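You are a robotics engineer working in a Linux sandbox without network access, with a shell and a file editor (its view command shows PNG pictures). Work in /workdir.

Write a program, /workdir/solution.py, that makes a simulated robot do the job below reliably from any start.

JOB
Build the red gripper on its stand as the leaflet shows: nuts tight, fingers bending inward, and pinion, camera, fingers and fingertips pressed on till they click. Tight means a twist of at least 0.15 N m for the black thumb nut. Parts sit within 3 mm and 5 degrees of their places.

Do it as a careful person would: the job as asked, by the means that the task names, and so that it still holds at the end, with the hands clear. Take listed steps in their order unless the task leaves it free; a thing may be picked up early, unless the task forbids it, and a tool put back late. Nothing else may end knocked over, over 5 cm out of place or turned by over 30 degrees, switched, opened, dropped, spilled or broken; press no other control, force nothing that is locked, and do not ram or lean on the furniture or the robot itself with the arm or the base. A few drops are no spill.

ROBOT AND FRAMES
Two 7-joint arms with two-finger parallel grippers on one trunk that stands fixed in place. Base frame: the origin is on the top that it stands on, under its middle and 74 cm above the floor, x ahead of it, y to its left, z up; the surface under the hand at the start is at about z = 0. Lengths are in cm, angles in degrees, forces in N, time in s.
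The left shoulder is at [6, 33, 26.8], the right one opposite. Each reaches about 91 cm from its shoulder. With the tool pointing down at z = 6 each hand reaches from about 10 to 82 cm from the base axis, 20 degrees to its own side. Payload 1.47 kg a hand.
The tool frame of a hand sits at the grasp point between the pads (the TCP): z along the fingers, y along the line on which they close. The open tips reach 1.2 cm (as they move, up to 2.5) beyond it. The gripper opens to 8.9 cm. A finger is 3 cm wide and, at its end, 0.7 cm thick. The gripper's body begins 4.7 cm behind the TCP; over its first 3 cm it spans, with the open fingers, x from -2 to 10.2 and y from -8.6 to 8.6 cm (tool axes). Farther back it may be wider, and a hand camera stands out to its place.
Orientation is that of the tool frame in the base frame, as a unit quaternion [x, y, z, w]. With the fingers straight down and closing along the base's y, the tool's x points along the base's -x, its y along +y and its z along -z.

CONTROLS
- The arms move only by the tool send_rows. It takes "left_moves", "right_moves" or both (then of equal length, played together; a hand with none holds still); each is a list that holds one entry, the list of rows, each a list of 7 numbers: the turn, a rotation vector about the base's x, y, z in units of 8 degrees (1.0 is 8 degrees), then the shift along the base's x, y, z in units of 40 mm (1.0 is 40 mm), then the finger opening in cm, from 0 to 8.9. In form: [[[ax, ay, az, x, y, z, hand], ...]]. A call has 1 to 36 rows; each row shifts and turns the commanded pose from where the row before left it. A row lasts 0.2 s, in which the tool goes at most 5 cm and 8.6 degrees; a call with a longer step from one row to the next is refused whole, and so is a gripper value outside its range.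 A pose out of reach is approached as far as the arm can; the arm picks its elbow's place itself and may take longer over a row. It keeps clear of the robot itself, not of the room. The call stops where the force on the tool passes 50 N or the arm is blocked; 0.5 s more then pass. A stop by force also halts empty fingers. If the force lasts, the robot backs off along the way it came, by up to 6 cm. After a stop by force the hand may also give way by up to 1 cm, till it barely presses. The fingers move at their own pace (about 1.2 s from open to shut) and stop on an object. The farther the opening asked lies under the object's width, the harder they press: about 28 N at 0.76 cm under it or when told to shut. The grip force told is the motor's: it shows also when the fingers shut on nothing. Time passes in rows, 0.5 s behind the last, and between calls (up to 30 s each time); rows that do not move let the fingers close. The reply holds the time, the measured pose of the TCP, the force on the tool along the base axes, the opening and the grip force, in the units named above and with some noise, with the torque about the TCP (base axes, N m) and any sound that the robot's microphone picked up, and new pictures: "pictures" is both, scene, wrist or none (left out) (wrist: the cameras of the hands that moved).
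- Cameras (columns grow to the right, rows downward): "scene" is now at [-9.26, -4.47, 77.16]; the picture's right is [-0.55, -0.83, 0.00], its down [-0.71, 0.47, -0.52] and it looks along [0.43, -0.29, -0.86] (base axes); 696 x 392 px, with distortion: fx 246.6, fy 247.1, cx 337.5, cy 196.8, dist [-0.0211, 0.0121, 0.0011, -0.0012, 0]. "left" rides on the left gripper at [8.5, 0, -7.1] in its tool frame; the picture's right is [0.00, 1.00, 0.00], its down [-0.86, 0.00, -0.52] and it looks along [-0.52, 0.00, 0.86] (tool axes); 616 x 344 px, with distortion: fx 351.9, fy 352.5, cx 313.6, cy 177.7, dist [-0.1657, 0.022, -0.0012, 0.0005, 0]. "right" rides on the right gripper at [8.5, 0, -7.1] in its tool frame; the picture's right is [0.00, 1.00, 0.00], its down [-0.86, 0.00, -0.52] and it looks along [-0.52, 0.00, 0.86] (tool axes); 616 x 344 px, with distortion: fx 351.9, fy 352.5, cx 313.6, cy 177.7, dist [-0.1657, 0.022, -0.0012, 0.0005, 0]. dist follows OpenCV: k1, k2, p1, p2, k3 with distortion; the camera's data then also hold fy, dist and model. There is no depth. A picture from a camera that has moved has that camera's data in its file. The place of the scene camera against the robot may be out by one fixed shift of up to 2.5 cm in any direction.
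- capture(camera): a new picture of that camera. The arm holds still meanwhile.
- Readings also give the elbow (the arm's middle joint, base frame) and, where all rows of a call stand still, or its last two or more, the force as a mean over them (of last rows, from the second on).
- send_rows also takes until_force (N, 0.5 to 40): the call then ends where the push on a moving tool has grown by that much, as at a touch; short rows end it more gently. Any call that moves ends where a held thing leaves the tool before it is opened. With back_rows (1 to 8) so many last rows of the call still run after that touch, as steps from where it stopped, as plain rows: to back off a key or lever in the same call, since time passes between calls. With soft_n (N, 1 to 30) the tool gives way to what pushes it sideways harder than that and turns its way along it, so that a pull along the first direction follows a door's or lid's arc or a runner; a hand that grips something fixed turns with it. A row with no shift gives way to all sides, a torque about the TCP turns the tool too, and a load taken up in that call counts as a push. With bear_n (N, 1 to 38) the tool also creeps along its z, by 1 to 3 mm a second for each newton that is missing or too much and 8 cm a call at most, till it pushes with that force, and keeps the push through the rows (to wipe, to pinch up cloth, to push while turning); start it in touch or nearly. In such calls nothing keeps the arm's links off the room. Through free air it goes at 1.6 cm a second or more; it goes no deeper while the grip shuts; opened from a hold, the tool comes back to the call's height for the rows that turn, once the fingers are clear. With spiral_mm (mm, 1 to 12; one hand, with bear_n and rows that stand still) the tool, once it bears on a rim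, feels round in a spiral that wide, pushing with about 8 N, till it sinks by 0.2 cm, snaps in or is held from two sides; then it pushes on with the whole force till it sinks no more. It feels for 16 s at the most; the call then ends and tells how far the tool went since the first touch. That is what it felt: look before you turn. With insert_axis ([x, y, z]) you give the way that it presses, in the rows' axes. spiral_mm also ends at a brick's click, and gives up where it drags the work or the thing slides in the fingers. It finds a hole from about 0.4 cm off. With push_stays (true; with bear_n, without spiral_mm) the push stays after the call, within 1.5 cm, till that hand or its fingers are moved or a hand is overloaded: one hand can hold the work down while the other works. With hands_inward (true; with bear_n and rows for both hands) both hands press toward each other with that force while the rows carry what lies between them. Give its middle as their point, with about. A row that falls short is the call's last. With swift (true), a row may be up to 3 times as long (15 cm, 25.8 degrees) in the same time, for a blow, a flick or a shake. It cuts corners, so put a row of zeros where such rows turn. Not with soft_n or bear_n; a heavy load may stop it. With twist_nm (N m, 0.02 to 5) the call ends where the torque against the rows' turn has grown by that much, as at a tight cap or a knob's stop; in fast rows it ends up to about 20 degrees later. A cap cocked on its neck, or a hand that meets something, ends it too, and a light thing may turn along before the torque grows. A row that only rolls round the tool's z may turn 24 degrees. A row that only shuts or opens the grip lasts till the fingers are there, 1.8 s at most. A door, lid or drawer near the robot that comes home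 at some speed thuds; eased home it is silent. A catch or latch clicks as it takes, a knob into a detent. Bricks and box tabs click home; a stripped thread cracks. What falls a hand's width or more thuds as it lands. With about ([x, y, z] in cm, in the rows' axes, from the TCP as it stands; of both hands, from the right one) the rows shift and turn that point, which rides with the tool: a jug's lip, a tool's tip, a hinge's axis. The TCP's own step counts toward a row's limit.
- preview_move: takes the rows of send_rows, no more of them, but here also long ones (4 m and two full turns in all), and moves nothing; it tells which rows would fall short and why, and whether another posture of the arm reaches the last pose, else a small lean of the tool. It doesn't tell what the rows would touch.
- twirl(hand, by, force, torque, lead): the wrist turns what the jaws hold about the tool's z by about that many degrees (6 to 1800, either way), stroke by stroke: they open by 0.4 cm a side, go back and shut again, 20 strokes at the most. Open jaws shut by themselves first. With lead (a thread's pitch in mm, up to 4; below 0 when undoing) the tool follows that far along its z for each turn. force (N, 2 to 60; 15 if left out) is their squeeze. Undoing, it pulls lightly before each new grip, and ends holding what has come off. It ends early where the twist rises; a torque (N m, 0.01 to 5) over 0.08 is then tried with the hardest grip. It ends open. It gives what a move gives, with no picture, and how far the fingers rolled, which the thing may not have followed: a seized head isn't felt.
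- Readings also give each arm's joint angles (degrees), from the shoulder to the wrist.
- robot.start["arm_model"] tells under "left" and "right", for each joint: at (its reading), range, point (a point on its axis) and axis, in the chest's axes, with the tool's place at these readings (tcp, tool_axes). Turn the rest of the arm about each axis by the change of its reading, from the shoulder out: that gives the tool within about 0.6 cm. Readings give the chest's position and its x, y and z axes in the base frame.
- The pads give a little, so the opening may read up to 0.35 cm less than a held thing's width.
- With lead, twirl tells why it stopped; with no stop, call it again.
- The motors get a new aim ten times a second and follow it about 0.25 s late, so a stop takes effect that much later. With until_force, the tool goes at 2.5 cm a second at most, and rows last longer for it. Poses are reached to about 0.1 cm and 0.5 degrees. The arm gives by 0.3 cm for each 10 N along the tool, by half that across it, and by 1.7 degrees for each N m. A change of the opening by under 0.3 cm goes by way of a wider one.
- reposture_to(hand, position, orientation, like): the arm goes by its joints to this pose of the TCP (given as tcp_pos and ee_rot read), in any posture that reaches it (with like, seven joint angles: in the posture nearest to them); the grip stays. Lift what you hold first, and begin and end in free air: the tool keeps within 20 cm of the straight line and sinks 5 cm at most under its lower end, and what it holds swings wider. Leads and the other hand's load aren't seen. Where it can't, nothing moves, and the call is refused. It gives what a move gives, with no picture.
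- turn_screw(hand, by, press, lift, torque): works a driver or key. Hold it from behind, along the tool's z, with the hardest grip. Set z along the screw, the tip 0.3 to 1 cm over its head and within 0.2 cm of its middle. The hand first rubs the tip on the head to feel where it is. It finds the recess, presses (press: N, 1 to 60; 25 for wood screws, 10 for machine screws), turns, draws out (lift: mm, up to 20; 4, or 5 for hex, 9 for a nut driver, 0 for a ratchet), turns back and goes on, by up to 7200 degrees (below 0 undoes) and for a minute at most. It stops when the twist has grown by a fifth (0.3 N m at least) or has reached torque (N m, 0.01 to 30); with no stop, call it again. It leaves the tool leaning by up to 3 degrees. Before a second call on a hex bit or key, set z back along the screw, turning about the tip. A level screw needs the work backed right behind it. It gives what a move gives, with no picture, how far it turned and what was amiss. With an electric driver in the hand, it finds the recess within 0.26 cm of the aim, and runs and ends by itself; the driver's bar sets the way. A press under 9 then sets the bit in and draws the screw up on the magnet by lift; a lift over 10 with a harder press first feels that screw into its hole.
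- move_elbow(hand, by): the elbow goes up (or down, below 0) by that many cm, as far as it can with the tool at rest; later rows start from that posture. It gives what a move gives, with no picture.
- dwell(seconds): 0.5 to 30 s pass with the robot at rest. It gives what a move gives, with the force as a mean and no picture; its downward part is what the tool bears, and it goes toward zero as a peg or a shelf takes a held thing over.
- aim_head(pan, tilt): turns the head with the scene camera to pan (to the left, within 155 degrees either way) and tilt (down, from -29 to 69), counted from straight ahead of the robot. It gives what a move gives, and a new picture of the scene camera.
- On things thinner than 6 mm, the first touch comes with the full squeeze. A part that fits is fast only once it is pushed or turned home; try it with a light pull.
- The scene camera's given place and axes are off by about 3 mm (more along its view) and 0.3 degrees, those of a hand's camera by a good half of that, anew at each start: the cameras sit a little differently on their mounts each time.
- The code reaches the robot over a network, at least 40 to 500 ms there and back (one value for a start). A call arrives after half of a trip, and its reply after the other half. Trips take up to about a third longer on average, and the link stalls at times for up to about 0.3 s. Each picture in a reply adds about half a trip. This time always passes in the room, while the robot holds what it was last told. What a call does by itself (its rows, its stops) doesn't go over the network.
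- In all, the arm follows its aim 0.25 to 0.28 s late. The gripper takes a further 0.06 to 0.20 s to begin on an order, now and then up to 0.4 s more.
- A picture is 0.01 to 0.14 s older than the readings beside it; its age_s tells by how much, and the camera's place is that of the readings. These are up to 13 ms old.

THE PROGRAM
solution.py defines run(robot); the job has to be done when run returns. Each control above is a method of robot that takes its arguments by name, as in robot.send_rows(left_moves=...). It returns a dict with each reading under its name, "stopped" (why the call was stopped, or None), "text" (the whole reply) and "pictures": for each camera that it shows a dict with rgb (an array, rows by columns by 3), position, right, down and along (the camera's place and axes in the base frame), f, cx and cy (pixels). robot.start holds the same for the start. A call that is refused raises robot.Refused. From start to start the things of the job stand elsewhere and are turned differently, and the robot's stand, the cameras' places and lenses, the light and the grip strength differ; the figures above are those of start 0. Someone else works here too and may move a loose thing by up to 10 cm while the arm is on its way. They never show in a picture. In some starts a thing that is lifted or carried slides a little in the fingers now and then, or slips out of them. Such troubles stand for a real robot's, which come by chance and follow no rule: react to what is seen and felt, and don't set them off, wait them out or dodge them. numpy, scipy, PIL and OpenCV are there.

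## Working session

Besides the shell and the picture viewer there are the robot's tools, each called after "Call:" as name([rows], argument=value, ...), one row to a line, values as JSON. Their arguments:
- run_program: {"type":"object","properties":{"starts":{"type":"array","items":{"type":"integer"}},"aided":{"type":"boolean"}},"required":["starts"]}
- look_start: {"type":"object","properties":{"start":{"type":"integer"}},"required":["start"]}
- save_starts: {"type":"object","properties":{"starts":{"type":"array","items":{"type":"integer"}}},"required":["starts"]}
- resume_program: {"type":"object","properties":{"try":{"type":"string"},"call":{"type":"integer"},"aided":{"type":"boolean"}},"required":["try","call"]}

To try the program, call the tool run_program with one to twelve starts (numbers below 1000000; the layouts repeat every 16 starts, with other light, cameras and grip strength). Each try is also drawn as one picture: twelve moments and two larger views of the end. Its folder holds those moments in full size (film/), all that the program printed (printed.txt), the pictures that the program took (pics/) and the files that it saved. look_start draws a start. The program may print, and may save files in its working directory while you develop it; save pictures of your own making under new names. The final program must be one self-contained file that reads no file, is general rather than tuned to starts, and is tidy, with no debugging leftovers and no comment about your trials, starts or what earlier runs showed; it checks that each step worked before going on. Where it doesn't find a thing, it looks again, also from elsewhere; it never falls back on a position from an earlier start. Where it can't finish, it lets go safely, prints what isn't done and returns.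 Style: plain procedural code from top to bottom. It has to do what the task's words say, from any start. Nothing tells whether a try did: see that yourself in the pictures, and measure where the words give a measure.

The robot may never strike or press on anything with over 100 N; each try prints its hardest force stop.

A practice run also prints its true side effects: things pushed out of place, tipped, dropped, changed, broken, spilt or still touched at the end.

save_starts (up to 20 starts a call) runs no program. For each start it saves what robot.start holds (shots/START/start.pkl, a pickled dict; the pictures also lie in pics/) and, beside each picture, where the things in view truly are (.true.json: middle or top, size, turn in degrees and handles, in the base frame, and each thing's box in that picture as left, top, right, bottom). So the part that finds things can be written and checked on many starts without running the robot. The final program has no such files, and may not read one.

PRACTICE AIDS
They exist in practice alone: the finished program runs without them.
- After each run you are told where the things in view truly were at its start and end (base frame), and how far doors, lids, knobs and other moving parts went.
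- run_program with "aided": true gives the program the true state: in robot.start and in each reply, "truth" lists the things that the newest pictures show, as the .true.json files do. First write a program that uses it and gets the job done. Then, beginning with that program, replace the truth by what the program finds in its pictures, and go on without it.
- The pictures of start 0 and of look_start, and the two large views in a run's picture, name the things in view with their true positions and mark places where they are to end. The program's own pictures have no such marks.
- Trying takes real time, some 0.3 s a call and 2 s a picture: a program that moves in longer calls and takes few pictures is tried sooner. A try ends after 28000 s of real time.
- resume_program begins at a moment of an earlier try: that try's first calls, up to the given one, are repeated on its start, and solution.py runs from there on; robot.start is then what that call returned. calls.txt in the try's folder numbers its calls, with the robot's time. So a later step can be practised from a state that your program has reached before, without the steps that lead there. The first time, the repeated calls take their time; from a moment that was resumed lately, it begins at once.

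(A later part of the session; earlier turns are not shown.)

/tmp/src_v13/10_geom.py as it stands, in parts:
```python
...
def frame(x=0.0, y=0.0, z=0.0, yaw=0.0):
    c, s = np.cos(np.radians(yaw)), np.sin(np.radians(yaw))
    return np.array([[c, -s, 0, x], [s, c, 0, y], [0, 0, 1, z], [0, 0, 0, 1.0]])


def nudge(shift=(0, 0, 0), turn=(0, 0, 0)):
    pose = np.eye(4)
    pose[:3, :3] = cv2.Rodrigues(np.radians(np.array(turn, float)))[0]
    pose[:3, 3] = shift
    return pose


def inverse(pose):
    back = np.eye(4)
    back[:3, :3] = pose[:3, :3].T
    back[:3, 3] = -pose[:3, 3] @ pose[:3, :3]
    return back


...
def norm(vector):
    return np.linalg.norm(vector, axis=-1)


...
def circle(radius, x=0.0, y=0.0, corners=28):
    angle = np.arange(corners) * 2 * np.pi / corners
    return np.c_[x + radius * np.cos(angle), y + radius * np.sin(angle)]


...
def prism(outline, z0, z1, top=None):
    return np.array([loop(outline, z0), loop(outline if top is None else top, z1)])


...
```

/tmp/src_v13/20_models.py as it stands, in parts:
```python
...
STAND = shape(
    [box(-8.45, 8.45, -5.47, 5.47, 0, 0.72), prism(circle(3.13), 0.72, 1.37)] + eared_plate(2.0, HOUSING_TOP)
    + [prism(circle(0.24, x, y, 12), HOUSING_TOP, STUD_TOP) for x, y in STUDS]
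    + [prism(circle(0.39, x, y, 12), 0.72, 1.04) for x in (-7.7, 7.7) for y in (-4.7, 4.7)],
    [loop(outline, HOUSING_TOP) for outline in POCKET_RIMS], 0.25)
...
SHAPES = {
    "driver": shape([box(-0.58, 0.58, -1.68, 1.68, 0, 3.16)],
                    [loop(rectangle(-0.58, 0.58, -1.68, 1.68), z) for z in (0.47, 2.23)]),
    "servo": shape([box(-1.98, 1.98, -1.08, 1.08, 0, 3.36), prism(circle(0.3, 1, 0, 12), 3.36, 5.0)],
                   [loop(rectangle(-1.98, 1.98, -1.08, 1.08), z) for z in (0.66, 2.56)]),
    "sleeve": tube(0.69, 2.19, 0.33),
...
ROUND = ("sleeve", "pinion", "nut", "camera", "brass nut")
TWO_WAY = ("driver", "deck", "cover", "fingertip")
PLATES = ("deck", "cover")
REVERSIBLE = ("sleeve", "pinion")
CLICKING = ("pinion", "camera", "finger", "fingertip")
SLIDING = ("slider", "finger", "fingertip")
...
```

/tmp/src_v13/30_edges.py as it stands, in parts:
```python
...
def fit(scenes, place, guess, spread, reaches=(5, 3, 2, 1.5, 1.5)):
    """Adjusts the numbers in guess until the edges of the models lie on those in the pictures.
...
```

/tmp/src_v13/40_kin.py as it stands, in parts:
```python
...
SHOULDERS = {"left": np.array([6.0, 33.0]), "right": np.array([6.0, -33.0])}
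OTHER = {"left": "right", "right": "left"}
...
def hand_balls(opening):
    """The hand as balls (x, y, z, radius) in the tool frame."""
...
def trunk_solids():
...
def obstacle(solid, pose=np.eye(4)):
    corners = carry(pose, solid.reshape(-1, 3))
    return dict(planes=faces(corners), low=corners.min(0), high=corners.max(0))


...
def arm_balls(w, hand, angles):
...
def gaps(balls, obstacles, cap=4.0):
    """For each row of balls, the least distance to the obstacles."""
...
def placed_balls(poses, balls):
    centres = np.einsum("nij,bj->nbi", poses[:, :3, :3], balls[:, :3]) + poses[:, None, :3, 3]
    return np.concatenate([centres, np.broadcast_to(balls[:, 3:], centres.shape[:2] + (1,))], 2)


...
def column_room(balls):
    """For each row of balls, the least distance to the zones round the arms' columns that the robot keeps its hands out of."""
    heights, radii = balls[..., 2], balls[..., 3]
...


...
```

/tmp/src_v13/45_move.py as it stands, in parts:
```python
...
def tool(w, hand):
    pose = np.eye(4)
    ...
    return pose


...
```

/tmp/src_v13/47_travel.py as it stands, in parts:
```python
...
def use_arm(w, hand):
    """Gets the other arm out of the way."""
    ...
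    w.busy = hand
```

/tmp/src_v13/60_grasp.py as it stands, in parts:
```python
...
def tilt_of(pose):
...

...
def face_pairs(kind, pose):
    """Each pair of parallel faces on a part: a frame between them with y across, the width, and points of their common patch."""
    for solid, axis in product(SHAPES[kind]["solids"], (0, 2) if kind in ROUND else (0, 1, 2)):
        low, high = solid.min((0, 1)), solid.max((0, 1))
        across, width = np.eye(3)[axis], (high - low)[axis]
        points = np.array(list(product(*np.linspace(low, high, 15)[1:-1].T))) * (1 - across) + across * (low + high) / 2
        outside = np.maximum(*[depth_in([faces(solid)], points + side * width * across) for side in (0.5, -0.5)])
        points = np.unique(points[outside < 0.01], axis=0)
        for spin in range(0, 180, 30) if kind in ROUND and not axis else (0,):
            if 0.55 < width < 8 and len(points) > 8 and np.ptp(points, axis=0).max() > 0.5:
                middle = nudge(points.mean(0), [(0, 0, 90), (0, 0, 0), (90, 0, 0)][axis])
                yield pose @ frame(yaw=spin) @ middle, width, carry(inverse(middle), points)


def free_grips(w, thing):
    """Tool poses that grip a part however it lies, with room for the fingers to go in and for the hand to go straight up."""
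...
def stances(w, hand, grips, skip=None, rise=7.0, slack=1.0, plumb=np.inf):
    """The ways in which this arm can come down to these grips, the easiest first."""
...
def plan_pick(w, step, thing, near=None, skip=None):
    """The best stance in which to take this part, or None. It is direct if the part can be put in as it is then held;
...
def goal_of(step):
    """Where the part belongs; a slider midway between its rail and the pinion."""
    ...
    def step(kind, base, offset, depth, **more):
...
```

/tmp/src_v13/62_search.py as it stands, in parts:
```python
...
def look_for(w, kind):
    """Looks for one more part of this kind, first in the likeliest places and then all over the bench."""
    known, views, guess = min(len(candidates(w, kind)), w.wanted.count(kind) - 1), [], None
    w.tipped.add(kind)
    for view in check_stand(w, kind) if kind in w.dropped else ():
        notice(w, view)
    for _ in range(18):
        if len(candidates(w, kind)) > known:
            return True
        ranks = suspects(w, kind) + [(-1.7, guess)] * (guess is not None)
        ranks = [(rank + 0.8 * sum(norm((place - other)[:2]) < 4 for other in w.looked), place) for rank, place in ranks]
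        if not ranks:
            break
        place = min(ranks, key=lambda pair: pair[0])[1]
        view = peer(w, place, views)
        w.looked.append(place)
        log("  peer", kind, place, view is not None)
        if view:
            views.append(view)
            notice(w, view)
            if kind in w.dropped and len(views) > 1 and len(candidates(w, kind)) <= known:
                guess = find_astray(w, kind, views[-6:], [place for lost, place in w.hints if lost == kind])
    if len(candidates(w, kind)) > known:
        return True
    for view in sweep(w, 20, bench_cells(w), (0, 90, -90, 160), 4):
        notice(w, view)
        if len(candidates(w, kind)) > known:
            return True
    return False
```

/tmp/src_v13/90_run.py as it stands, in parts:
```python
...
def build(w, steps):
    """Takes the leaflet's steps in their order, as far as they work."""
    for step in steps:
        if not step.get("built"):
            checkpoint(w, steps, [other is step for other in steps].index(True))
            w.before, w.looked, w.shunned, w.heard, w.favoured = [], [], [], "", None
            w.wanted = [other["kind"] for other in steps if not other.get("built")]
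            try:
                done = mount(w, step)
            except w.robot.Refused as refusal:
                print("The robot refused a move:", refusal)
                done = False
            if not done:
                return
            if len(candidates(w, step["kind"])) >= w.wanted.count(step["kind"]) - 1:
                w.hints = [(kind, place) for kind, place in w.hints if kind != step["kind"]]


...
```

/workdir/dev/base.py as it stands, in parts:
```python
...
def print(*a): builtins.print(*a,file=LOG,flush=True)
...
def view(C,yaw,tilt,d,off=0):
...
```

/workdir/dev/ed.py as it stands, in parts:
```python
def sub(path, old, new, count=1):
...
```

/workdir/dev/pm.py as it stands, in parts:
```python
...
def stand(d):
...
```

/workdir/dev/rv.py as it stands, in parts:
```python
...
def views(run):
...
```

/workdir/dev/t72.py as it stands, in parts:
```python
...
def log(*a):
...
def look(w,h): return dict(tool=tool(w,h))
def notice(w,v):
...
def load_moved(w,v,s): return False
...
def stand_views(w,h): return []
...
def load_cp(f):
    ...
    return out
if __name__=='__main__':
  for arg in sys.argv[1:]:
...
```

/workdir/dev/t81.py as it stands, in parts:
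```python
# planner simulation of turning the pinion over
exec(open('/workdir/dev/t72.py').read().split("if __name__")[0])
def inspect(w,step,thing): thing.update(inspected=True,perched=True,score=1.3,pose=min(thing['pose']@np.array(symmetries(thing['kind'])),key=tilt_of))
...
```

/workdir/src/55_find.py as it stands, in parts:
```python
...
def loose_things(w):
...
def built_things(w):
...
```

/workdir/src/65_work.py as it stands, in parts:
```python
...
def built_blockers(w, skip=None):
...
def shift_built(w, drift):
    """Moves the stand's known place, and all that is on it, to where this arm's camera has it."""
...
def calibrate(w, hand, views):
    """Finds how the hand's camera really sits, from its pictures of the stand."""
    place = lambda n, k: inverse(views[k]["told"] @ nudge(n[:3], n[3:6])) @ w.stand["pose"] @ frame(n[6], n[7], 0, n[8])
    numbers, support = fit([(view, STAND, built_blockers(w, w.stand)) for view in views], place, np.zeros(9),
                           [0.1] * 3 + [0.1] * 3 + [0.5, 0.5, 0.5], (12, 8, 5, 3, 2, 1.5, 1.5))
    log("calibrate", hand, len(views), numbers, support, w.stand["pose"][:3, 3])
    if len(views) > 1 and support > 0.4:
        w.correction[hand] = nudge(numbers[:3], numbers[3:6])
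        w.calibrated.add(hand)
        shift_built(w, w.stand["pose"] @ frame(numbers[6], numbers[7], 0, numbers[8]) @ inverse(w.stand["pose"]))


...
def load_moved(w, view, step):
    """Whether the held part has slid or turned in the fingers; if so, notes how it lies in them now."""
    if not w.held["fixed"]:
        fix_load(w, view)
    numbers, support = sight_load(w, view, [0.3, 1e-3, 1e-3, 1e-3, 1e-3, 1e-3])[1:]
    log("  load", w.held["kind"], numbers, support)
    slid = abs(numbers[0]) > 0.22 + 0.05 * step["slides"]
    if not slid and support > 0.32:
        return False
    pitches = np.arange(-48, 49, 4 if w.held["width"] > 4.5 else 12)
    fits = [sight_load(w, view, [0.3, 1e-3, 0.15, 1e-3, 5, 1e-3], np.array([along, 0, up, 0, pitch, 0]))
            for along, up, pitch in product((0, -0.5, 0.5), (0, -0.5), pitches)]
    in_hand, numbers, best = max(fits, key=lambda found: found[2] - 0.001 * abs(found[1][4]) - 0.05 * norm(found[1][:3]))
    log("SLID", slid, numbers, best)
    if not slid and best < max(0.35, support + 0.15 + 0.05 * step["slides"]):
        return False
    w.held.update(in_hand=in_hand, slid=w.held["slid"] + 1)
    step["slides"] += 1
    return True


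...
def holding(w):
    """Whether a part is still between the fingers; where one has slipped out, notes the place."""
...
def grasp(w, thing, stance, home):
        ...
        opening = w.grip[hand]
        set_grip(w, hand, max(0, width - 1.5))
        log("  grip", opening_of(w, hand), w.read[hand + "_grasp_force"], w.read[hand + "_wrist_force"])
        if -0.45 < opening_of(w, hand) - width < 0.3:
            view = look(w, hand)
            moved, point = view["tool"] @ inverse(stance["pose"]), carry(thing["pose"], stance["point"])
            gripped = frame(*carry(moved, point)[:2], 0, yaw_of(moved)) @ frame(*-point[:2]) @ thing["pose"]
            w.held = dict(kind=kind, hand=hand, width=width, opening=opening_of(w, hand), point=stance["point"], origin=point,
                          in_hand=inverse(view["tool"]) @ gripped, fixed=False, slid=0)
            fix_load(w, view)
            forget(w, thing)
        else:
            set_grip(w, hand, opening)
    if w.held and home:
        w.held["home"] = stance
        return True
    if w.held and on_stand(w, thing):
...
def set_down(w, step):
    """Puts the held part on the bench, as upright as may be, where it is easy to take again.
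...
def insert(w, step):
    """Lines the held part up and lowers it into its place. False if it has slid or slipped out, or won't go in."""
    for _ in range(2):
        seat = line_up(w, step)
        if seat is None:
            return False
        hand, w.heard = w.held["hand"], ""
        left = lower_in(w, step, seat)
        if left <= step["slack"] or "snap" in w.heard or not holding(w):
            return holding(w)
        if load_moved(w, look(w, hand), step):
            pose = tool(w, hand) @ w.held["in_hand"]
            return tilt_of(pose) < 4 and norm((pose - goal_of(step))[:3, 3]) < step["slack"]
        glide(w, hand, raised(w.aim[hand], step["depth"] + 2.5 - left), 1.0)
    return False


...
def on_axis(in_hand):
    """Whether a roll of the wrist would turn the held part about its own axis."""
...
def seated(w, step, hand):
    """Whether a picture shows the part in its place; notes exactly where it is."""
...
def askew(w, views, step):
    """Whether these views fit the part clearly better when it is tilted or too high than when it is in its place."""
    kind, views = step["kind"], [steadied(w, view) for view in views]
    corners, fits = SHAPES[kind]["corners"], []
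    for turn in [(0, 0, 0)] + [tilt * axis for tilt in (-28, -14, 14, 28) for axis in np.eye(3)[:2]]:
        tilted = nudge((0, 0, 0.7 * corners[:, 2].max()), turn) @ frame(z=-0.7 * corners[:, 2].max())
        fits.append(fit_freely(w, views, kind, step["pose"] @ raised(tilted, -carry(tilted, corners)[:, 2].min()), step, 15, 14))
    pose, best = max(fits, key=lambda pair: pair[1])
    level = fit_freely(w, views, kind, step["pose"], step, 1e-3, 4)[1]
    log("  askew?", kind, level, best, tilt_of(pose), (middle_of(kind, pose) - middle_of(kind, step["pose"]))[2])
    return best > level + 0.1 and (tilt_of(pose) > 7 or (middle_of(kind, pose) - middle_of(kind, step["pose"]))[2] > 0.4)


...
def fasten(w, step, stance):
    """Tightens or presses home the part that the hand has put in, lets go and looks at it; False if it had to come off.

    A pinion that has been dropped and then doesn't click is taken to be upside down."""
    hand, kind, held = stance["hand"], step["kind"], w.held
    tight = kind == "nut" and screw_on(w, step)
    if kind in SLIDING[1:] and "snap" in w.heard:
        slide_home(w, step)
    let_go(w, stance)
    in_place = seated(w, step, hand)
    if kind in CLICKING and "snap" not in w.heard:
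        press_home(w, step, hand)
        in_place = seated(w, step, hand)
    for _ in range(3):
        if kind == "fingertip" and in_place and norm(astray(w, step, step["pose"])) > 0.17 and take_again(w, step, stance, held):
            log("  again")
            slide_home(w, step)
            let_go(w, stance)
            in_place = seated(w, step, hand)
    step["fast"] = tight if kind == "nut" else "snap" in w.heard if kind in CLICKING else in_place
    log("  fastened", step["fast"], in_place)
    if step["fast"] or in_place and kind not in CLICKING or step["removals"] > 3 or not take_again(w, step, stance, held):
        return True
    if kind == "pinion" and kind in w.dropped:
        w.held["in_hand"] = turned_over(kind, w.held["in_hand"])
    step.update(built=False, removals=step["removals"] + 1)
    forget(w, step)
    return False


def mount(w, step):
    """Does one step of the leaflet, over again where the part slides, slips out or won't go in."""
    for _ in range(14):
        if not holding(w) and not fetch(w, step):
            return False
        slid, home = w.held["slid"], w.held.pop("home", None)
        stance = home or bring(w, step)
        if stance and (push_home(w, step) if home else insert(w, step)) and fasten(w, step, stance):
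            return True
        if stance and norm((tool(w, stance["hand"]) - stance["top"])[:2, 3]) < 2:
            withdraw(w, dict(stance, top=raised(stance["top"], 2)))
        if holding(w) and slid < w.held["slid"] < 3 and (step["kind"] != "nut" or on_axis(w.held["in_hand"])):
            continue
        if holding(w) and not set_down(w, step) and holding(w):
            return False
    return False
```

```bash
cd /workdir && cat > /tmp/e.py <<'E'
exec(open('/workdir/dev/ed.py').read())
sub(W,'return best > level + 0.1 and (tilt','return best > level + 0.15 and (tilt')
sub('20_models.py','PLATES = ("deck", "cover")\n','PLATES = ("deck", "cover")\nPOCKETED = ("driver", "servo")\n')
sub(W,'''    in_place = seated(w, step, hand)
    if kind in CLICKING and''','''    in_place = seated(w, step, hand) and not (kind in POCKETED and askew(w, stand_views(w, hand), step))
    if kind in CLICKING and''')
sub(W,'''in_hand=inverse(view["tool"]) @ gripped, fixed=False, slid=0)''','''in_hand=inverse(view["tool"]) @ gripped, fixed=False, slid=0, turned=0)''')
sub(W,'''slid=w.held["slid"] + 1)''','''slid=w.held["slid"] + 1, turned=w.held["turned"] + numbers[4])''')
sub(W,'''        if holding(w) and slid < w.held["slid"] < 3 and (step["kind"] != "nut" or on_axis(w.held["in_hand"])):
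            continue
        if holding(w) and not set_down(w, step) and holding(w):
            return False
''','''        usable = holding(w) and slid < w.held["slid"] < 3 and (step["kind"] != "nut" or on_axis(w.held["in_hand"]))
        if usable and abs(w.held["turned"]) < 8:
            continue
        if holding(w) and not set_down(w, step) and holding(w) and not usable:
            return False
''')
sub(W,'''        if left <= step["slack"] or "snap" in w.heard or not holding(w):
            return holding(w)
        if load_moved(w, look(w, hand), step):
            pose = tool(w, hand) @ w.held["in_hand"]
            return tilt_of(pose) < 4 and norm((pose - goal_of(step))[:3, 3]) < step["slack"]
''','''        if left <= (0.12 if step["kind"] in POCKETED else step["slack"]) or "snap" in w.heard or not holding(w):
            return holding(w)
        if load_moved(w, look(w, hand), step):
            pose = tool(w, hand) @ w.held["in_hand"]
            return tilt_of(pose) < 4 and norm((pose - goal_of(step))[:3, 3]) < step["slack"]
        if left <= step["slack"]:
            return True
''')
sub(W,'''    """Finds how the hand's camera really sits, from its pictures of the stand."""
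    place = lambda n, k: inverse(views[k]["told"] @ nudge(n[:3], n[3:6])) @ w.stand["pose"] @ frame(n[6], n[7], 0, n[8])
    numbers, support = fit([(view, STAND, built_blockers(w, w.stand)) for view in views], place, np.zeros(9),
                           [0.1] * 3 + [0.1] * 3 + [0.5, 0.5, 0.5], (12, 8, 5, 3, 2, 1.5, 1.5))
    log("calibrate", hand, len(views), numbers, support, w.stand["pose"][:3, 3])
    if len(views) > 1 and support > 0.4:
        w.correction[hand] = nudge(numbers[:3], numbers[3:6])
        w.calibrated.add(hand)
        shift_built(w, w.stand["pose"] @ frame(numbers[6], numbers[7], 0, numbers[8]) @ inverse(w.stand["pose"]))
''','''    """Finds how the hand's camera really sits, from its pictures of the stand; and which way round a bare stand is."""
    scenes, fits = [(view, STAND, built_blockers(w, w.stand)) for view in views], []
    for turn in (0,) if len(built_things(w)) > 1 else (0, 180):
        pose = w.stand["pose"] @ frame(yaw=turn)
        place = lambda n, k: inverse(views[k]["told"] @ nudge(n[:3], n[3:6])) @ pose @ frame(n[6], n[7], 0, n[8])
        fits.append((pose, *fit(scenes, place, np.zeros(9), [0.1] * 6 + [0.5] * 3, (12, 8, 5, 3, 2, 1.5, 1.5))))
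    pose, numbers, support = max(fits, key=lambda found: found[2])
    log("calibrate", hand, len(views), numbers, [found[2] for found in fits], w.stand["pose"][:3, 3])
    if len(views) > 1 and support > 0.4:
        w.correction[hand], w.stand["pose"] = nudge(numbers[:3], numbers[3:6]), pose
        w.calibrated.add(hand)
        shift_built(w, pose @ frame(numbers[6], numbers[7], 0, numbers[8]) @ inverse(pose))
''')
sub('90_run.py','''        notice(w, view)
    return True
''','''        notice(w, view)
    hand = min(OTHER, key=lambda hand: norm(pose[:2, 3] - SHOULDERS[hand]))
    use_arm(w, hand)
    calibrate(w, hand, stand_views(w, hand))
    return True
''')
sub('90_run.py','''            except w.robot.Refused as refusal:
                print("The robot refused a move:", refusal)
''','''            except Exception as error:
                print("The work was broken off:", error)
                log(traceback.format_exc())
''')
sub('62_search.py','''[place for lost, place in w.hints if lost == kind])''','''[hint for lost, hint in w.hints if lost == kind] + [place])''')
sub('60_grasp.py','''    for solid, axis in product(SHAPES[kind]["solids"], (0, 2) if kind in ROUND else (0, 1, 2)):
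''','''    solids, height = SHAPES[kind]["solids"], SHAPES[kind]["corners"][:, 2].max()
    cores = [(prism(circle(min(norm(solid[..., :2]).min() for solid in solids)), 0, height), 2)] if kind in ROUND else []
    for solid, axis in cores + list(product(solids, (0,) if kind in ROUND else (0, 1, 2))):
''')
E
python3 /tmp/e.py; sed -n 1,138p src/10_geom.py | grep -n "def \|import"; cat > /tmp/a.py <<'E'
src=open('/workdir/dev/t72.py').read(); exec(src[:src.rindex("if __name__")])
np.set_printoptions(precision=2)
w=pickle.loads(zlib.decompress(open('/workdir/runs/038_start242/world_492_nut.pkl','rb').read()))
w0,steps=load_cp(glob.glob('/workdir/runs/038_start242/cp14_*')[0]); step=steps[14]
w.fixed=w.fixed[:-1]
t=[t for t in loose_things(w) if t['kind']=='nut' and t.get('perched')][0]
g=free_grips(w,t); print(len(g))
for h in OTHER: print(h,len(stances(w,h,g,t,7,0.6,0)))
s=plan_pick(w,step,t); print(s and {k:s[k] for k in ('pose','tilt','room','total','width')})
E
python3 /tmp/a.py
```

```text
1:import re
2:from itertools import product
3:from types import SimpleNamespace
5:import cv2
6:import numpy as np
7:from scipy.sparse.csgraph import dijkstra
8:from scipy.spatial import ConvexHull
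9:from scipy.spatial.transform import Rotation
14:def frame(x=0.0, y=0.0, z=0.0, yaw=0.0):
19:def nudge(shift=(0, 0, 0), turn=(0, 0, 0)):
26:def inverse(pose):
33:def carry(pose, points):
37:def turn_between(start, end):
41:def yaw_of(pose):
45:def wrap(angle, period=360.0):
49:def norm(vector):
55:def rectangle(x0, x1, y0, y1):
59:def circle(radius, x=0.0, y=0.0, corners=28):
64:def loop(outline, z):
68:def prism(outline, z0, z1, top=None):
72:def box(x0, x1, y0, y1, z0, z1):
76:def faces(solid):
81:def depth_in(planes, points):
86:def shape(solids, marks=(), spacing=0.15):
119:def hidden(planes, points, eye, margin=-0.012):
132:def seen_edges(model, eye):
29
left 23
right 23
{'pose': array([[-0.98,  0.1 ,  0.15, 47.7 ],
       [ 0.1 ,  0.99, -0.02,  9.81],
       [-0.15,  0.  , -0.99,  3.12],
       [ 0.  ,  0.  ,  0.  ,  1.  ]]), 'tilt': np.float64(83.51529884375728), 'room': np.float64(0.31372731994528663), 'total': np.float64(40.613896031920724), 'width': np.float64(1.96)}
```

```bash
cd /workdir && awk '/STEP 7 /{f=1} f' runs/038_start233/log.txt | grep -v '  stand\|  load\|  built\|twirl' | cut -c1-220 | head -50; grep -h "robot's body" runs/038_start233/texts.txt | head -2 | sed 's/left_[^|]*|//g' | cut -c1-900; grep -c "robot's body" runs/0[23]*/texts.txt | grep -v ':0'
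```

```text
447 #210 === STEP 7 pinion cpu 116.728
447 #210 fetch pinion right [  5.905 -23.538] 0.000 1.011 (0 0 -36 -0.450 0) [ 65 -18   0 175  14  58   9] False 29.221 0.184
465 #220   seen (([  5.846 -23.537] 1.282 0.566))
470 #222   down False [0.122 0.163 1.254]
472 #223 fetch pinion right [  5.846 -23.537] 0.000 1.282 (0 0 -36 -0.450 0) [ 94 -14   0 172  -2  58  -1] False 29.268 0.610
476 #226   seen (([  5.819 -23.567] 1.245 0.575))
483 #229   down False [-0.    -0.122  0.045]
485 #230   grip 1.970 27.700 (0.400 0.100 0.400)
487 #232 set down pinion [ 38. -16.   0.] 0.000 0.000 [ 45  12   0 142 -50  48 -34] -3.753 -16.363
493 #234 STOP reposture_to stopped (right hand): the held thing left the tool; the commanded pose is now the measured one
493 #234 set down pinion [ 38. -16.   0.] 0.000 0.000 [ 29  27   0 116  -1  73  -1] -3.430 None
493 #234 LOST pinion [  6.799 -11.209  27.383]
493 #234 set down pinion [ 38. -16.   0.] 0.000 0.000 [ 14   5   0 152  73  37  39] -3.605 None
493 #234 set down pinion [ 30. -20.   0.] 0.000 0.000 [ 46   8   0 147 -29  56 -20] -2.672 None
521 #244   peer pinion [  6.799 -11.209   0.   ] True
521 #244 push pinion right [-0.112 -6.661] [ 4.677 -2.7    0.   ] [ 0.354  0.612 -0.707] [ 132   -2    0  168  -93   42 -110] 0.231
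537 #249   down False [-0.118 -0.337  1.289]
539 #250 push pinion right [-0.112 -6.661] [ 4.677 -2.7    0.   ] [ 0.354  0.612 -0.707] [ 132   -2    0  168  -93   42 -110] 0.231
548 #253   down False [-0.118 -0.317  1.369]
550 #254 push pinion left [-0.112 -6.661] [ 4.677 -2.7    0.   ] [ 0.354  0.612 -0.707] [ 73  53  45  95 -34  96 -78] 0.231
579 #258 calibrate left 0 [0. 0. 0. 0. 0. 0. 0. 0. 0.] 0.000 [ 29.367 -38.008  -0.006]
581 #259   no way left [-96  -3  -4  99   0  84   0] [ 79  54  45  81 -32 106 -80] 0
581 #259 push pinion left [-0.112 -6.661] [ 4.677 -2.7    0.   ] [ 0.354  0.612 -0.707] [ 73  53  45  95 -34  96 -78] 0.231
581 #259 calibrate left 0 [0. 0. 0. 0. 0. 0. 0. 0. 0.] 0.000 [ 29.367 -38.008  -0.006]
581 #259   no way left [-96  -3  -4  99   0  84   0] [ 79  54  45  81 -32 106 -80] 0
581 #259 push pinion left [-0.112 -6.661] [ 6.014 -2.189  0.   ] [ 0.27   0.74  -0.616] [ 74  61  45  82 -31 106 108] 0.334
581 #259 calibrate left 0 [0. 0. 0. 0. 0. 0. 0. 0. 0.] 0.000 [ 29.367 -38.008  -0.006]
581 #259   no way left [-96  -3  -4  99   0  84   0] [ 82  65  45  63 -31 118 105] 0
581 #259 push pinion right [-0.112 -6.661] [ 4.677 -2.7    0.   ] [ 0.354  0.612 -0.707] [ 132   -2    0  168  -93   42 -110] 0.231
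637 #267   down False [-0.068 -0.257  1.249]
639 #268 push pinion right [-0.112 -6.661] [ 4.677 -2.7    0.   ] [ 0.354  0.612 -0.707] [ 132   -2    0  168  -93   42 -110] 0.231
649 #271   down False [-0.058 -0.337  1.299]
651 #272 push pinion left [-0.112 -6.661] [ 4.677 -2.7    0.   ] [ 0.354  0.612 -0.707] [ 73  53  45  95 -34  96 -78] 0.231
681 #276 calibrate left 0 [0. 0. 0. 0. 0. 0. 0. 0. 0.] 0.000 [ 29.367 -38.008  -0.006]
681 #276   no way left [-96  -3  -4  99   0  84   0] [ 79  54  45  81 -32 106 -80] 0
681 #276 push pinion left [-0.112 -6.661] [ 6.014 -2.189  0.   ] [ 0.27   0.74  -0.616] [ 74  61  45  82 -31 106 108] 0.334
681 #276 calibrate left 0 [0. 0. 0. 0. 0. 0. 0. 0. 0.] 0.000 [ 29.367 -38.008  -0.006]
681 #276   no way left [-96  -3  -4  99   0  84   0] [ 82  65  45  63 -31 118 105] 0
681 #276 push pinion left [-0.112 -6.661] [ 4.677 -2.7    0.   ] [ 0.354  0.612 -0.707] [ 73  53  45  95 -34  96 -78] 0.231
681 #276 calibrate left 0 [0. 0. 0. 0. 0. 0. 0. 0. 0.] 0.000 [ 29.367 -38.008  -0.006]
681 #276   no way left [-96  -3  -4  99   0  84   0] [ 79  54  45  81 -32 106 -80] 0
681 #276 push pinion left [-0.112 -6.661] [ 6.014 -2.189  0.   ] [ 0.27   0.74  -0.616] [ 74  61  45  82 -31 106 108] 0.334
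681 #276 calibrate left 0 [0. 0. 0. 0. 0. 0. 0. 0. 0.] 0.000 [ 29.367 -38.008  -0.006]
681 #276   no way left [-96  -3  -4  99   0  84   0] [ 82  65  45  63 -31 118 105] 0
681 #276 push pinion right [-0.112 -6.661] [ 4.677 -2.7    0.   ] [ 0.354  0.612 -0.707] [ 132   -2    0  168  -93   42 -110] 0.231
736 #284   down False [-0.118 -0.337  1.259]
738 #285 push pinion right [-0.112 -6.661] [ 4.677 -2.7    0.   ] [ 0.354  0.612 -0.707] [ 132   -2    0  168  -93   42 -110] 0.231
747 #288   down False [-0.078 -0.287  1.219]
749 #289 push pinion left [-0.112 -6.661] [ 4.677 -2.7    0.   ] [ 0.354  0.612 -0.707] [ 73  53  45  95 -34  96 -78] 0.231
775 #293 calibrate left 0 [0. 0. 0. 0. 0. 0. 0. 0. 0.] 0.000 [ 29.367 -38.008  -0.006]
222 send_rows {'until_force': 5} time: 470.4 |         right_tcp_pos: [6.09, -23.16, 4.54] | right_ee_rot: [0.853, 0.419, -0.278, 0.137] | right_wrist_force: [0.5, 0.7, 0.0] | right_torque: [-0.02, 0.02, -0.02] | right_gripper_width: 2.56 | right_grasp_force: 0.0 | right_joint angles: [64.1, -20.2, 5.6, 173.6, 13.0, 62.3, 6.7] | right_elbow: [3.55, -37.43, 56.24] | right hand out of reach, approached as far as the arm can: row 13 (row 13: the arm would meet the robot's body; short by 0.5 cm and 0.0 degrees) | right joints allow a turn about the tool's z of: [10.0, -60.0] | chest position: [-0.0, 0.0, 26.79] | chest axes: [[1.0, 0.0, 0.0], [0.0, 1.0, 0.0], [0.0, 0.0, 1.0]] | head pan, tilt: [0.0, 61.9]
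249 send_rows {'until_force': 5} time: 536.8 |         right_tcp_pos: [-3.5, -6.67, 3.74] | right_ee_rot: [0.893, -0.241, 0.097, -0.368] | right_wrist_force: [0.0, -0.2, 0.2] | right_torque: [0.01, -0.01, -0.02] | right_gripper_width: 0.02 | right_grasp_force: 22.1 | right_joint angles: [134.1, -7.4, -1.2, 170.1, -89.0, 42.5, -114.7] | right_elbow: [5.12, -31.91, 56.48] | right hand out of reach, approached as far as the arm can: row 13 (row 13: the arm would meet the robot's body; short by 0.5 cm and 0.0 degrees) | right joints allow a turn about the tool's z of: [10.0, -10.0] | chest position: [-0.0, 0.0, 26.79] | chest axes: [[1.0, 0.0, 0.0], [0.0, 1.0, 0.0], [0.0, 0.0, 1.0]] | head pan, tilt: [0.0, 61.9]
runs/020_start11/texts.txt:1
runs/022_start22/texts.txt:24
runs/022_start27/texts.txt:1
runs/026_start9/texts.txt:5
runs/029_start107/texts.txt:14
runs/036_start222/texts.txt:5
runs/037_start110/texts.txt:8
runs/038_start233/texts.txt:13
runs/038_start238/texts.txt:4
```

```bash
cd /workdir && cat > dev/t89.py <<'E'
src=open('/workdir/dev/t72.py').read(); exec(src[:src.rindex("if __name__")])
import re
np.set_printoptions(precision=1)
w,steps=load_cp(glob.glob('/workdir/runs/038_start233/cp7_*')[0])
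seen=set()
for f in sorted(glob.glob('/workdir/runs/0[23]*/texts.txt')):
    for l in open(f):
        if "robot's body" not in l: continue
        h=re.search(r'(\w+) hand out of reach',l)
        if not h: continue
        h=h[1]; g=lambda k: np.array(eval(re.search(h+'_'+k+r': (\[[^\]]*\]|[\d.]+)',l)[1]))
        a=g('joint angles'); key=(h,tuple(np.round(a/8)))
        if key in seen: continue
        seen.add(key)
        try: w.arm_model=load_cp(glob.glob(f[:-9]+'cp*_*')[0])[0].arm_model
        except Exception: pass
        poses,balls=arm_balls(w,h,a); op=float(g('gripper_width')); hb=placed_balls(poses,hand_balls(op))
        sh=np.array([*SHOULDERS[h],26.8]); body=hb[:,hb[0,:,3]>1.9]
        upper,off=balls[:,2:3,:3]-sh,body[...,:3]-sh; al=np.clip((off*upper).sum(2)/(upper*upper).sum(2),0,1)
        folded=(norm(off-al[...,None]*upper)-body[...,3]).min()
        mast=[obstacle(s) for s in trunk_solids()[:7]]
        wr=balls[0,3:]; colw=(np.hypot(norm(wr[:,:2]-SHOULDERS[h]),np.maximum(0,wr[:,2]-28))-wr[:,3])
        print(f.split('/')[-2],h[0],a.round().astype(int),g('tcp_pos'),poses[0,:3,2].round(2),'open',op,'col %.1f fold %.1f mast hand %.1f arm %.1f'%(column_room(hb)[0],folded,gaps(hb,mast,9.)[0],gaps(balls,mast,9.)[0]),'wrist-col',colw.min().round(1),colw.argmin())
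E
python3 dev/t89.py
```

```text
020_start11 r [ 77  27   6 118  44  20 100] [11.5 24.5  5. ] [-0.2  0.4 -0.9] open 2.52 col -0.0 fold 42.6 mast hand 9.0 arm 8.5 wrist-col 27.8 1
022_start22 r [-47 -40 -47 176 -20  67  33] [ 10.1 -42.4   5.9] [ 0.1  0.5 -0.9] open 2.05 col -0.1 fold 13.1 mast hand 9.0 arm 9.0 wrist-col 7.3 3
022_start22 r [-139   15   49  155   -1   72 -167] [ 10.1 -42.7   4.2] [ 0.1  0.8 -0.5] open 2.05 col -0.1 fold 13.8 mast hand 9.0 arm 9.0 wrist-col 17.0 3
022_start22 r [-140   16   50  155   -2   72 -166] [ 10.  -42.8   4.2] [ 0.1  0.8 -0.5] open 2.1 col 0.0 fold 14.0 mast hand 9.0 arm 9.0 wrist-col 17.1 3
022_start22 r [-129   13   40  155    2   72 -169] [ 10.  -42.8   4.2] [ 0.1  0.8 -0.5] open 2.1 col 0.0 fold 13.9 mast hand 9.0 arm 9.0 wrist-col 17.1 3
022_start27 l [ -60    8   40  162   18   67 -170] [16.3 28.1  4. ] [-0.6 -0.6 -0.5] open 2.8 col -0.2 fold 14.0 mast hand 9.0 arm 9.0 wrist-col 14.2 3
026_start9 r [ 66 -20   5 173  11  63   6] [  6.4 -23.1   4.8] [-0.3 -0.5 -0.8] open 2.61 col 0.0 fold 14.5 mast hand 9.0 arm 9.0 wrist-col 8.8 3
026_start9 r [-44 -14   1 170  10  61   6] [ 16.  -38.3   4.4] [-0.3  0.5 -0.8] open 2.2 col -0.0 fold 16.0 mast hand 9.0 arm 9.0 wrist-col 10.2 3
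026_start9 r [  28 -116  -80  164  -54  124   86] [ 16.1 -38.4   9.3] [-0.3  0.4 -0.9] open 3.09 col -0.2 fold 12.3 mast hand 9.0 arm 9.0 wrist-col 13.4 3
026_start9 r [-42 -39   0 171   7  77  11] [ 16.  -38.3  10.4] [-0.3  0.4 -0.9] open 3.13 col -0.2 fold 11.7 mast hand 9.0 arm 9.0 wrist-col 9.1 3
029_start107 l [ 79 -12   3 169 -19  66 169] [13.6 25.   5.1] [ 0.2  0.7 -0.7] open 2.6 col -0.1 fold 11.9 mast hand 9.0 arm 6.7 wrist-col 10.5 3
029_start107 r [  51   31   32  126 -160   34  152] [13.6 24.4  4.7] [ 0.2  0.8 -0.5] open 3.61 col -0.1 fold 41.2 mast hand 6.7 arm 1.8 wrist-col 26.6 1
029_start107 r [ 76  27   8 120  51   6 113] [14.5 25.6  6. ] [-0.1  0.5 -0.9] open 2.58 col -0.1 fold 42.4 mast hand 9.0 arm 7.4 wrist-col 27.5 1
029_start107 r [  44   36   35  115 -149   10  128] [14.  25.1  5. ] [ 0.1  0.7 -0.7] open 2.58 col -0.1 fold 41.1 mast hand 9.0 arm 8.0 wrist-col 28.5 1
029_start107 l [132  12 -50 158  -9  70 167] [13.9 24.5  4.4] [ 0.1  0.8 -0.5] open 3.49 col -0.1 fold 14.1 mast hand 6.8 arm 2.1 wrist-col 15.9 3
029_start107 l [ -59    8   42  160   15   70 -170] [16.4 28.5  4.7] [-0.7 -0.5 -0.5] open 2.61 col 0.1 fold 13.6 mast hand 9.0 arm 9.0 wrist-col 14.8 3
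029_start107 r [ 84  27   2 121  52   3 121] [14.4 25.6  6.2] [-0.   0.5 -0.9] open 2.58 col -0.0 fold 42.3 mast hand 9.0 arm 5.7 wrist-col 27.4 1
029_start107 l [ 34 -13  45 167  -8  64 163] [14.  24.9  5.1] [ 0.1  0.7 -0.7] open 3.08 col -0.1 fold 12.1 mast hand 9.0 arm 7.6 wrist-col 11.4 3
029_start107 l [120  11 -39 157 -10  71 169] [13.8 24.5  4.5] [ 0.1  0.8 -0.5] open 3.38 col -0.0 fold 14.2 mast hand 6.6 arm 2.4 wrist-col 16.4 3
036_start222 l [-146   -5  -53  162  153  -35  156] [-3.4 21.7  5.3] [ 0.2 -0.1 -1. ] open 3.19 col 0.9 fold 12.3 mast hand 9.0 arm 9.0 wrist-col 11.2 5
036_start222 l [-132  -17  -55  168  136  -40  -17] [-3.6 21.9  5.7] [ 0.2 -0.2 -1. ] open 2.39 col 0.6 fold 10.7 mast hand 9.0 arm 9.0 wrist-col 9.6 5
036_start222 l [-147   -4  -52  161  154  -34  156] [-3.5 21.7  5.2] [ 0.2 -0.1 -1. ] open 3.17 col 1.0 fold 12.4 mast hand 9.0 arm 9.0 wrist-col 11.2 5
036_start222 l [-154    1  -48  160  160  -31  150] [-3.4 21.4  4.2] [ 0.2 -0.1 -1. ] open 2.93 col 1.4 fold 13.2 mast hand 9.0 arm 9.0 wrist-col 11.6 5
036_start222 l [-138  -13  -52  167  141  -37  160] [-3.6 21.8  5.6] [ 0.2 -0.2 -1. ] open 2.84 col 0.5 fold 11.2 mast hand 9.0 arm 9.0 wrist-col 10.0 5
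037_start110 l [-138   -6  -59  162  151  -35  157] [-3.6 21.6  5.1] [ 0.2 -0.1 -1. ] open 3.12 col 1.0 fold 12.4 mast hand 9.0 arm 9.0 wrist-col 11.2 5
037_start110 l [-133  -15  -56  167  139  -39  -17] [-3.6 21.9  5.7] [ 0.2 -0.2 -1. ] open 2.82 col 0.5 fold 11.1 mast hand 9.0 arm 9.0 wrist-col 10.1 5
037_start110 l [-142   -9  -51  164  146  -36  -23] [-3.8 21.6  5.5] [ 0.2 -0.2 -1. ] open 3.2 col 0.8 fold 11.7 mast hand 9.0 arm 9.0 wrist-col 10.7 5
037_start110 l [-155   -5  -41  162  153  -35  153] [-3.7 21.9  5.5] [ 0.2 -0.1 -1. ] open 3.06 col 0.9 fold 12.1 mast hand 9.0 arm 9.0 wrist-col 11.0 5
037_start110 l [-141    9  -38  158  156  -40  -23] [-4.2 22.5  6.2] [ 0.3 -0.3 -0.9] open 3.06 col 0.6 fold 12.8 mast hand 9.0 arm 9.0 wrist-col 12.1 5
037_start110 l [-148  -33  -52  174  -52   72   -7] [-3.8 21.7  4.7] [ 0.5 -0.3 -0.8] open 2.99 col 1.5 fold 15.8 mast hand 9.0 arm 9.0 wrist-col 8.3 3
038_start233 r [ 64 -20   6 174  13  62   7] [  6.1 -23.2   4.5] [-0.4 -0.5 -0.8] open 2.56 col 0.1 fold 14.5 mast hand 9.0 arm 9.0 wrist-col 8.3 3
038_start233 r [ 134   -7   -1  170  -89   42 -115] [-3.5 -6.7  3.7] [ 0.3  0.6 -0.7] open 0.02 col 7.3 fold 22.0 mast hand 0.5 arm 9.0 wrist-col 10.1 3
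038_start233 r [ 132   -8    1  170  -89   42 -115] [-3.5 -6.7  3.8] [ 0.3  0.6 -0.7] open 0.02 col 7.3 fold 21.9 mast hand 0.6 arm 9.0 wrist-col 10.1 3
038_start238 l [-138  -12  -53  166  143  -38  -20] [-3.6 21.8  5.6] [ 0.2 -0.2 -1. ] open 3.16 col 0.5 fold 11.3 mast hand 9.0 arm 9.0 wrist-col 10.3 5
038_start238 l [-147   -1  -54  160  158  -33  -28] [-3.6 21.6  4.7] [ 0.2 -0.1 -1. ] open 3.16 col 1.4 fold 12.8 mast hand 9.0 arm 9.0 wrist-col 11.6 5
038_start238 l [-137  -11  -55  164  144  -37  -20] [-3.7 21.7  5.5] [ 0.2 -0.2 -1. ] open 3.16 col 0.7 fold 11.6 mast hand 9.0 arm 9.0 wrist-col 10.6 5
038_start238 l [-156   -5  -41  162  153  -34  153] [-3.6 21.6  5.3] [ 0.2 -0.1 -1. ] open 3.02 col 0.9 fold 12.1 mast hand 9.0 arm 9.0 wrist-col 10.9 5
```

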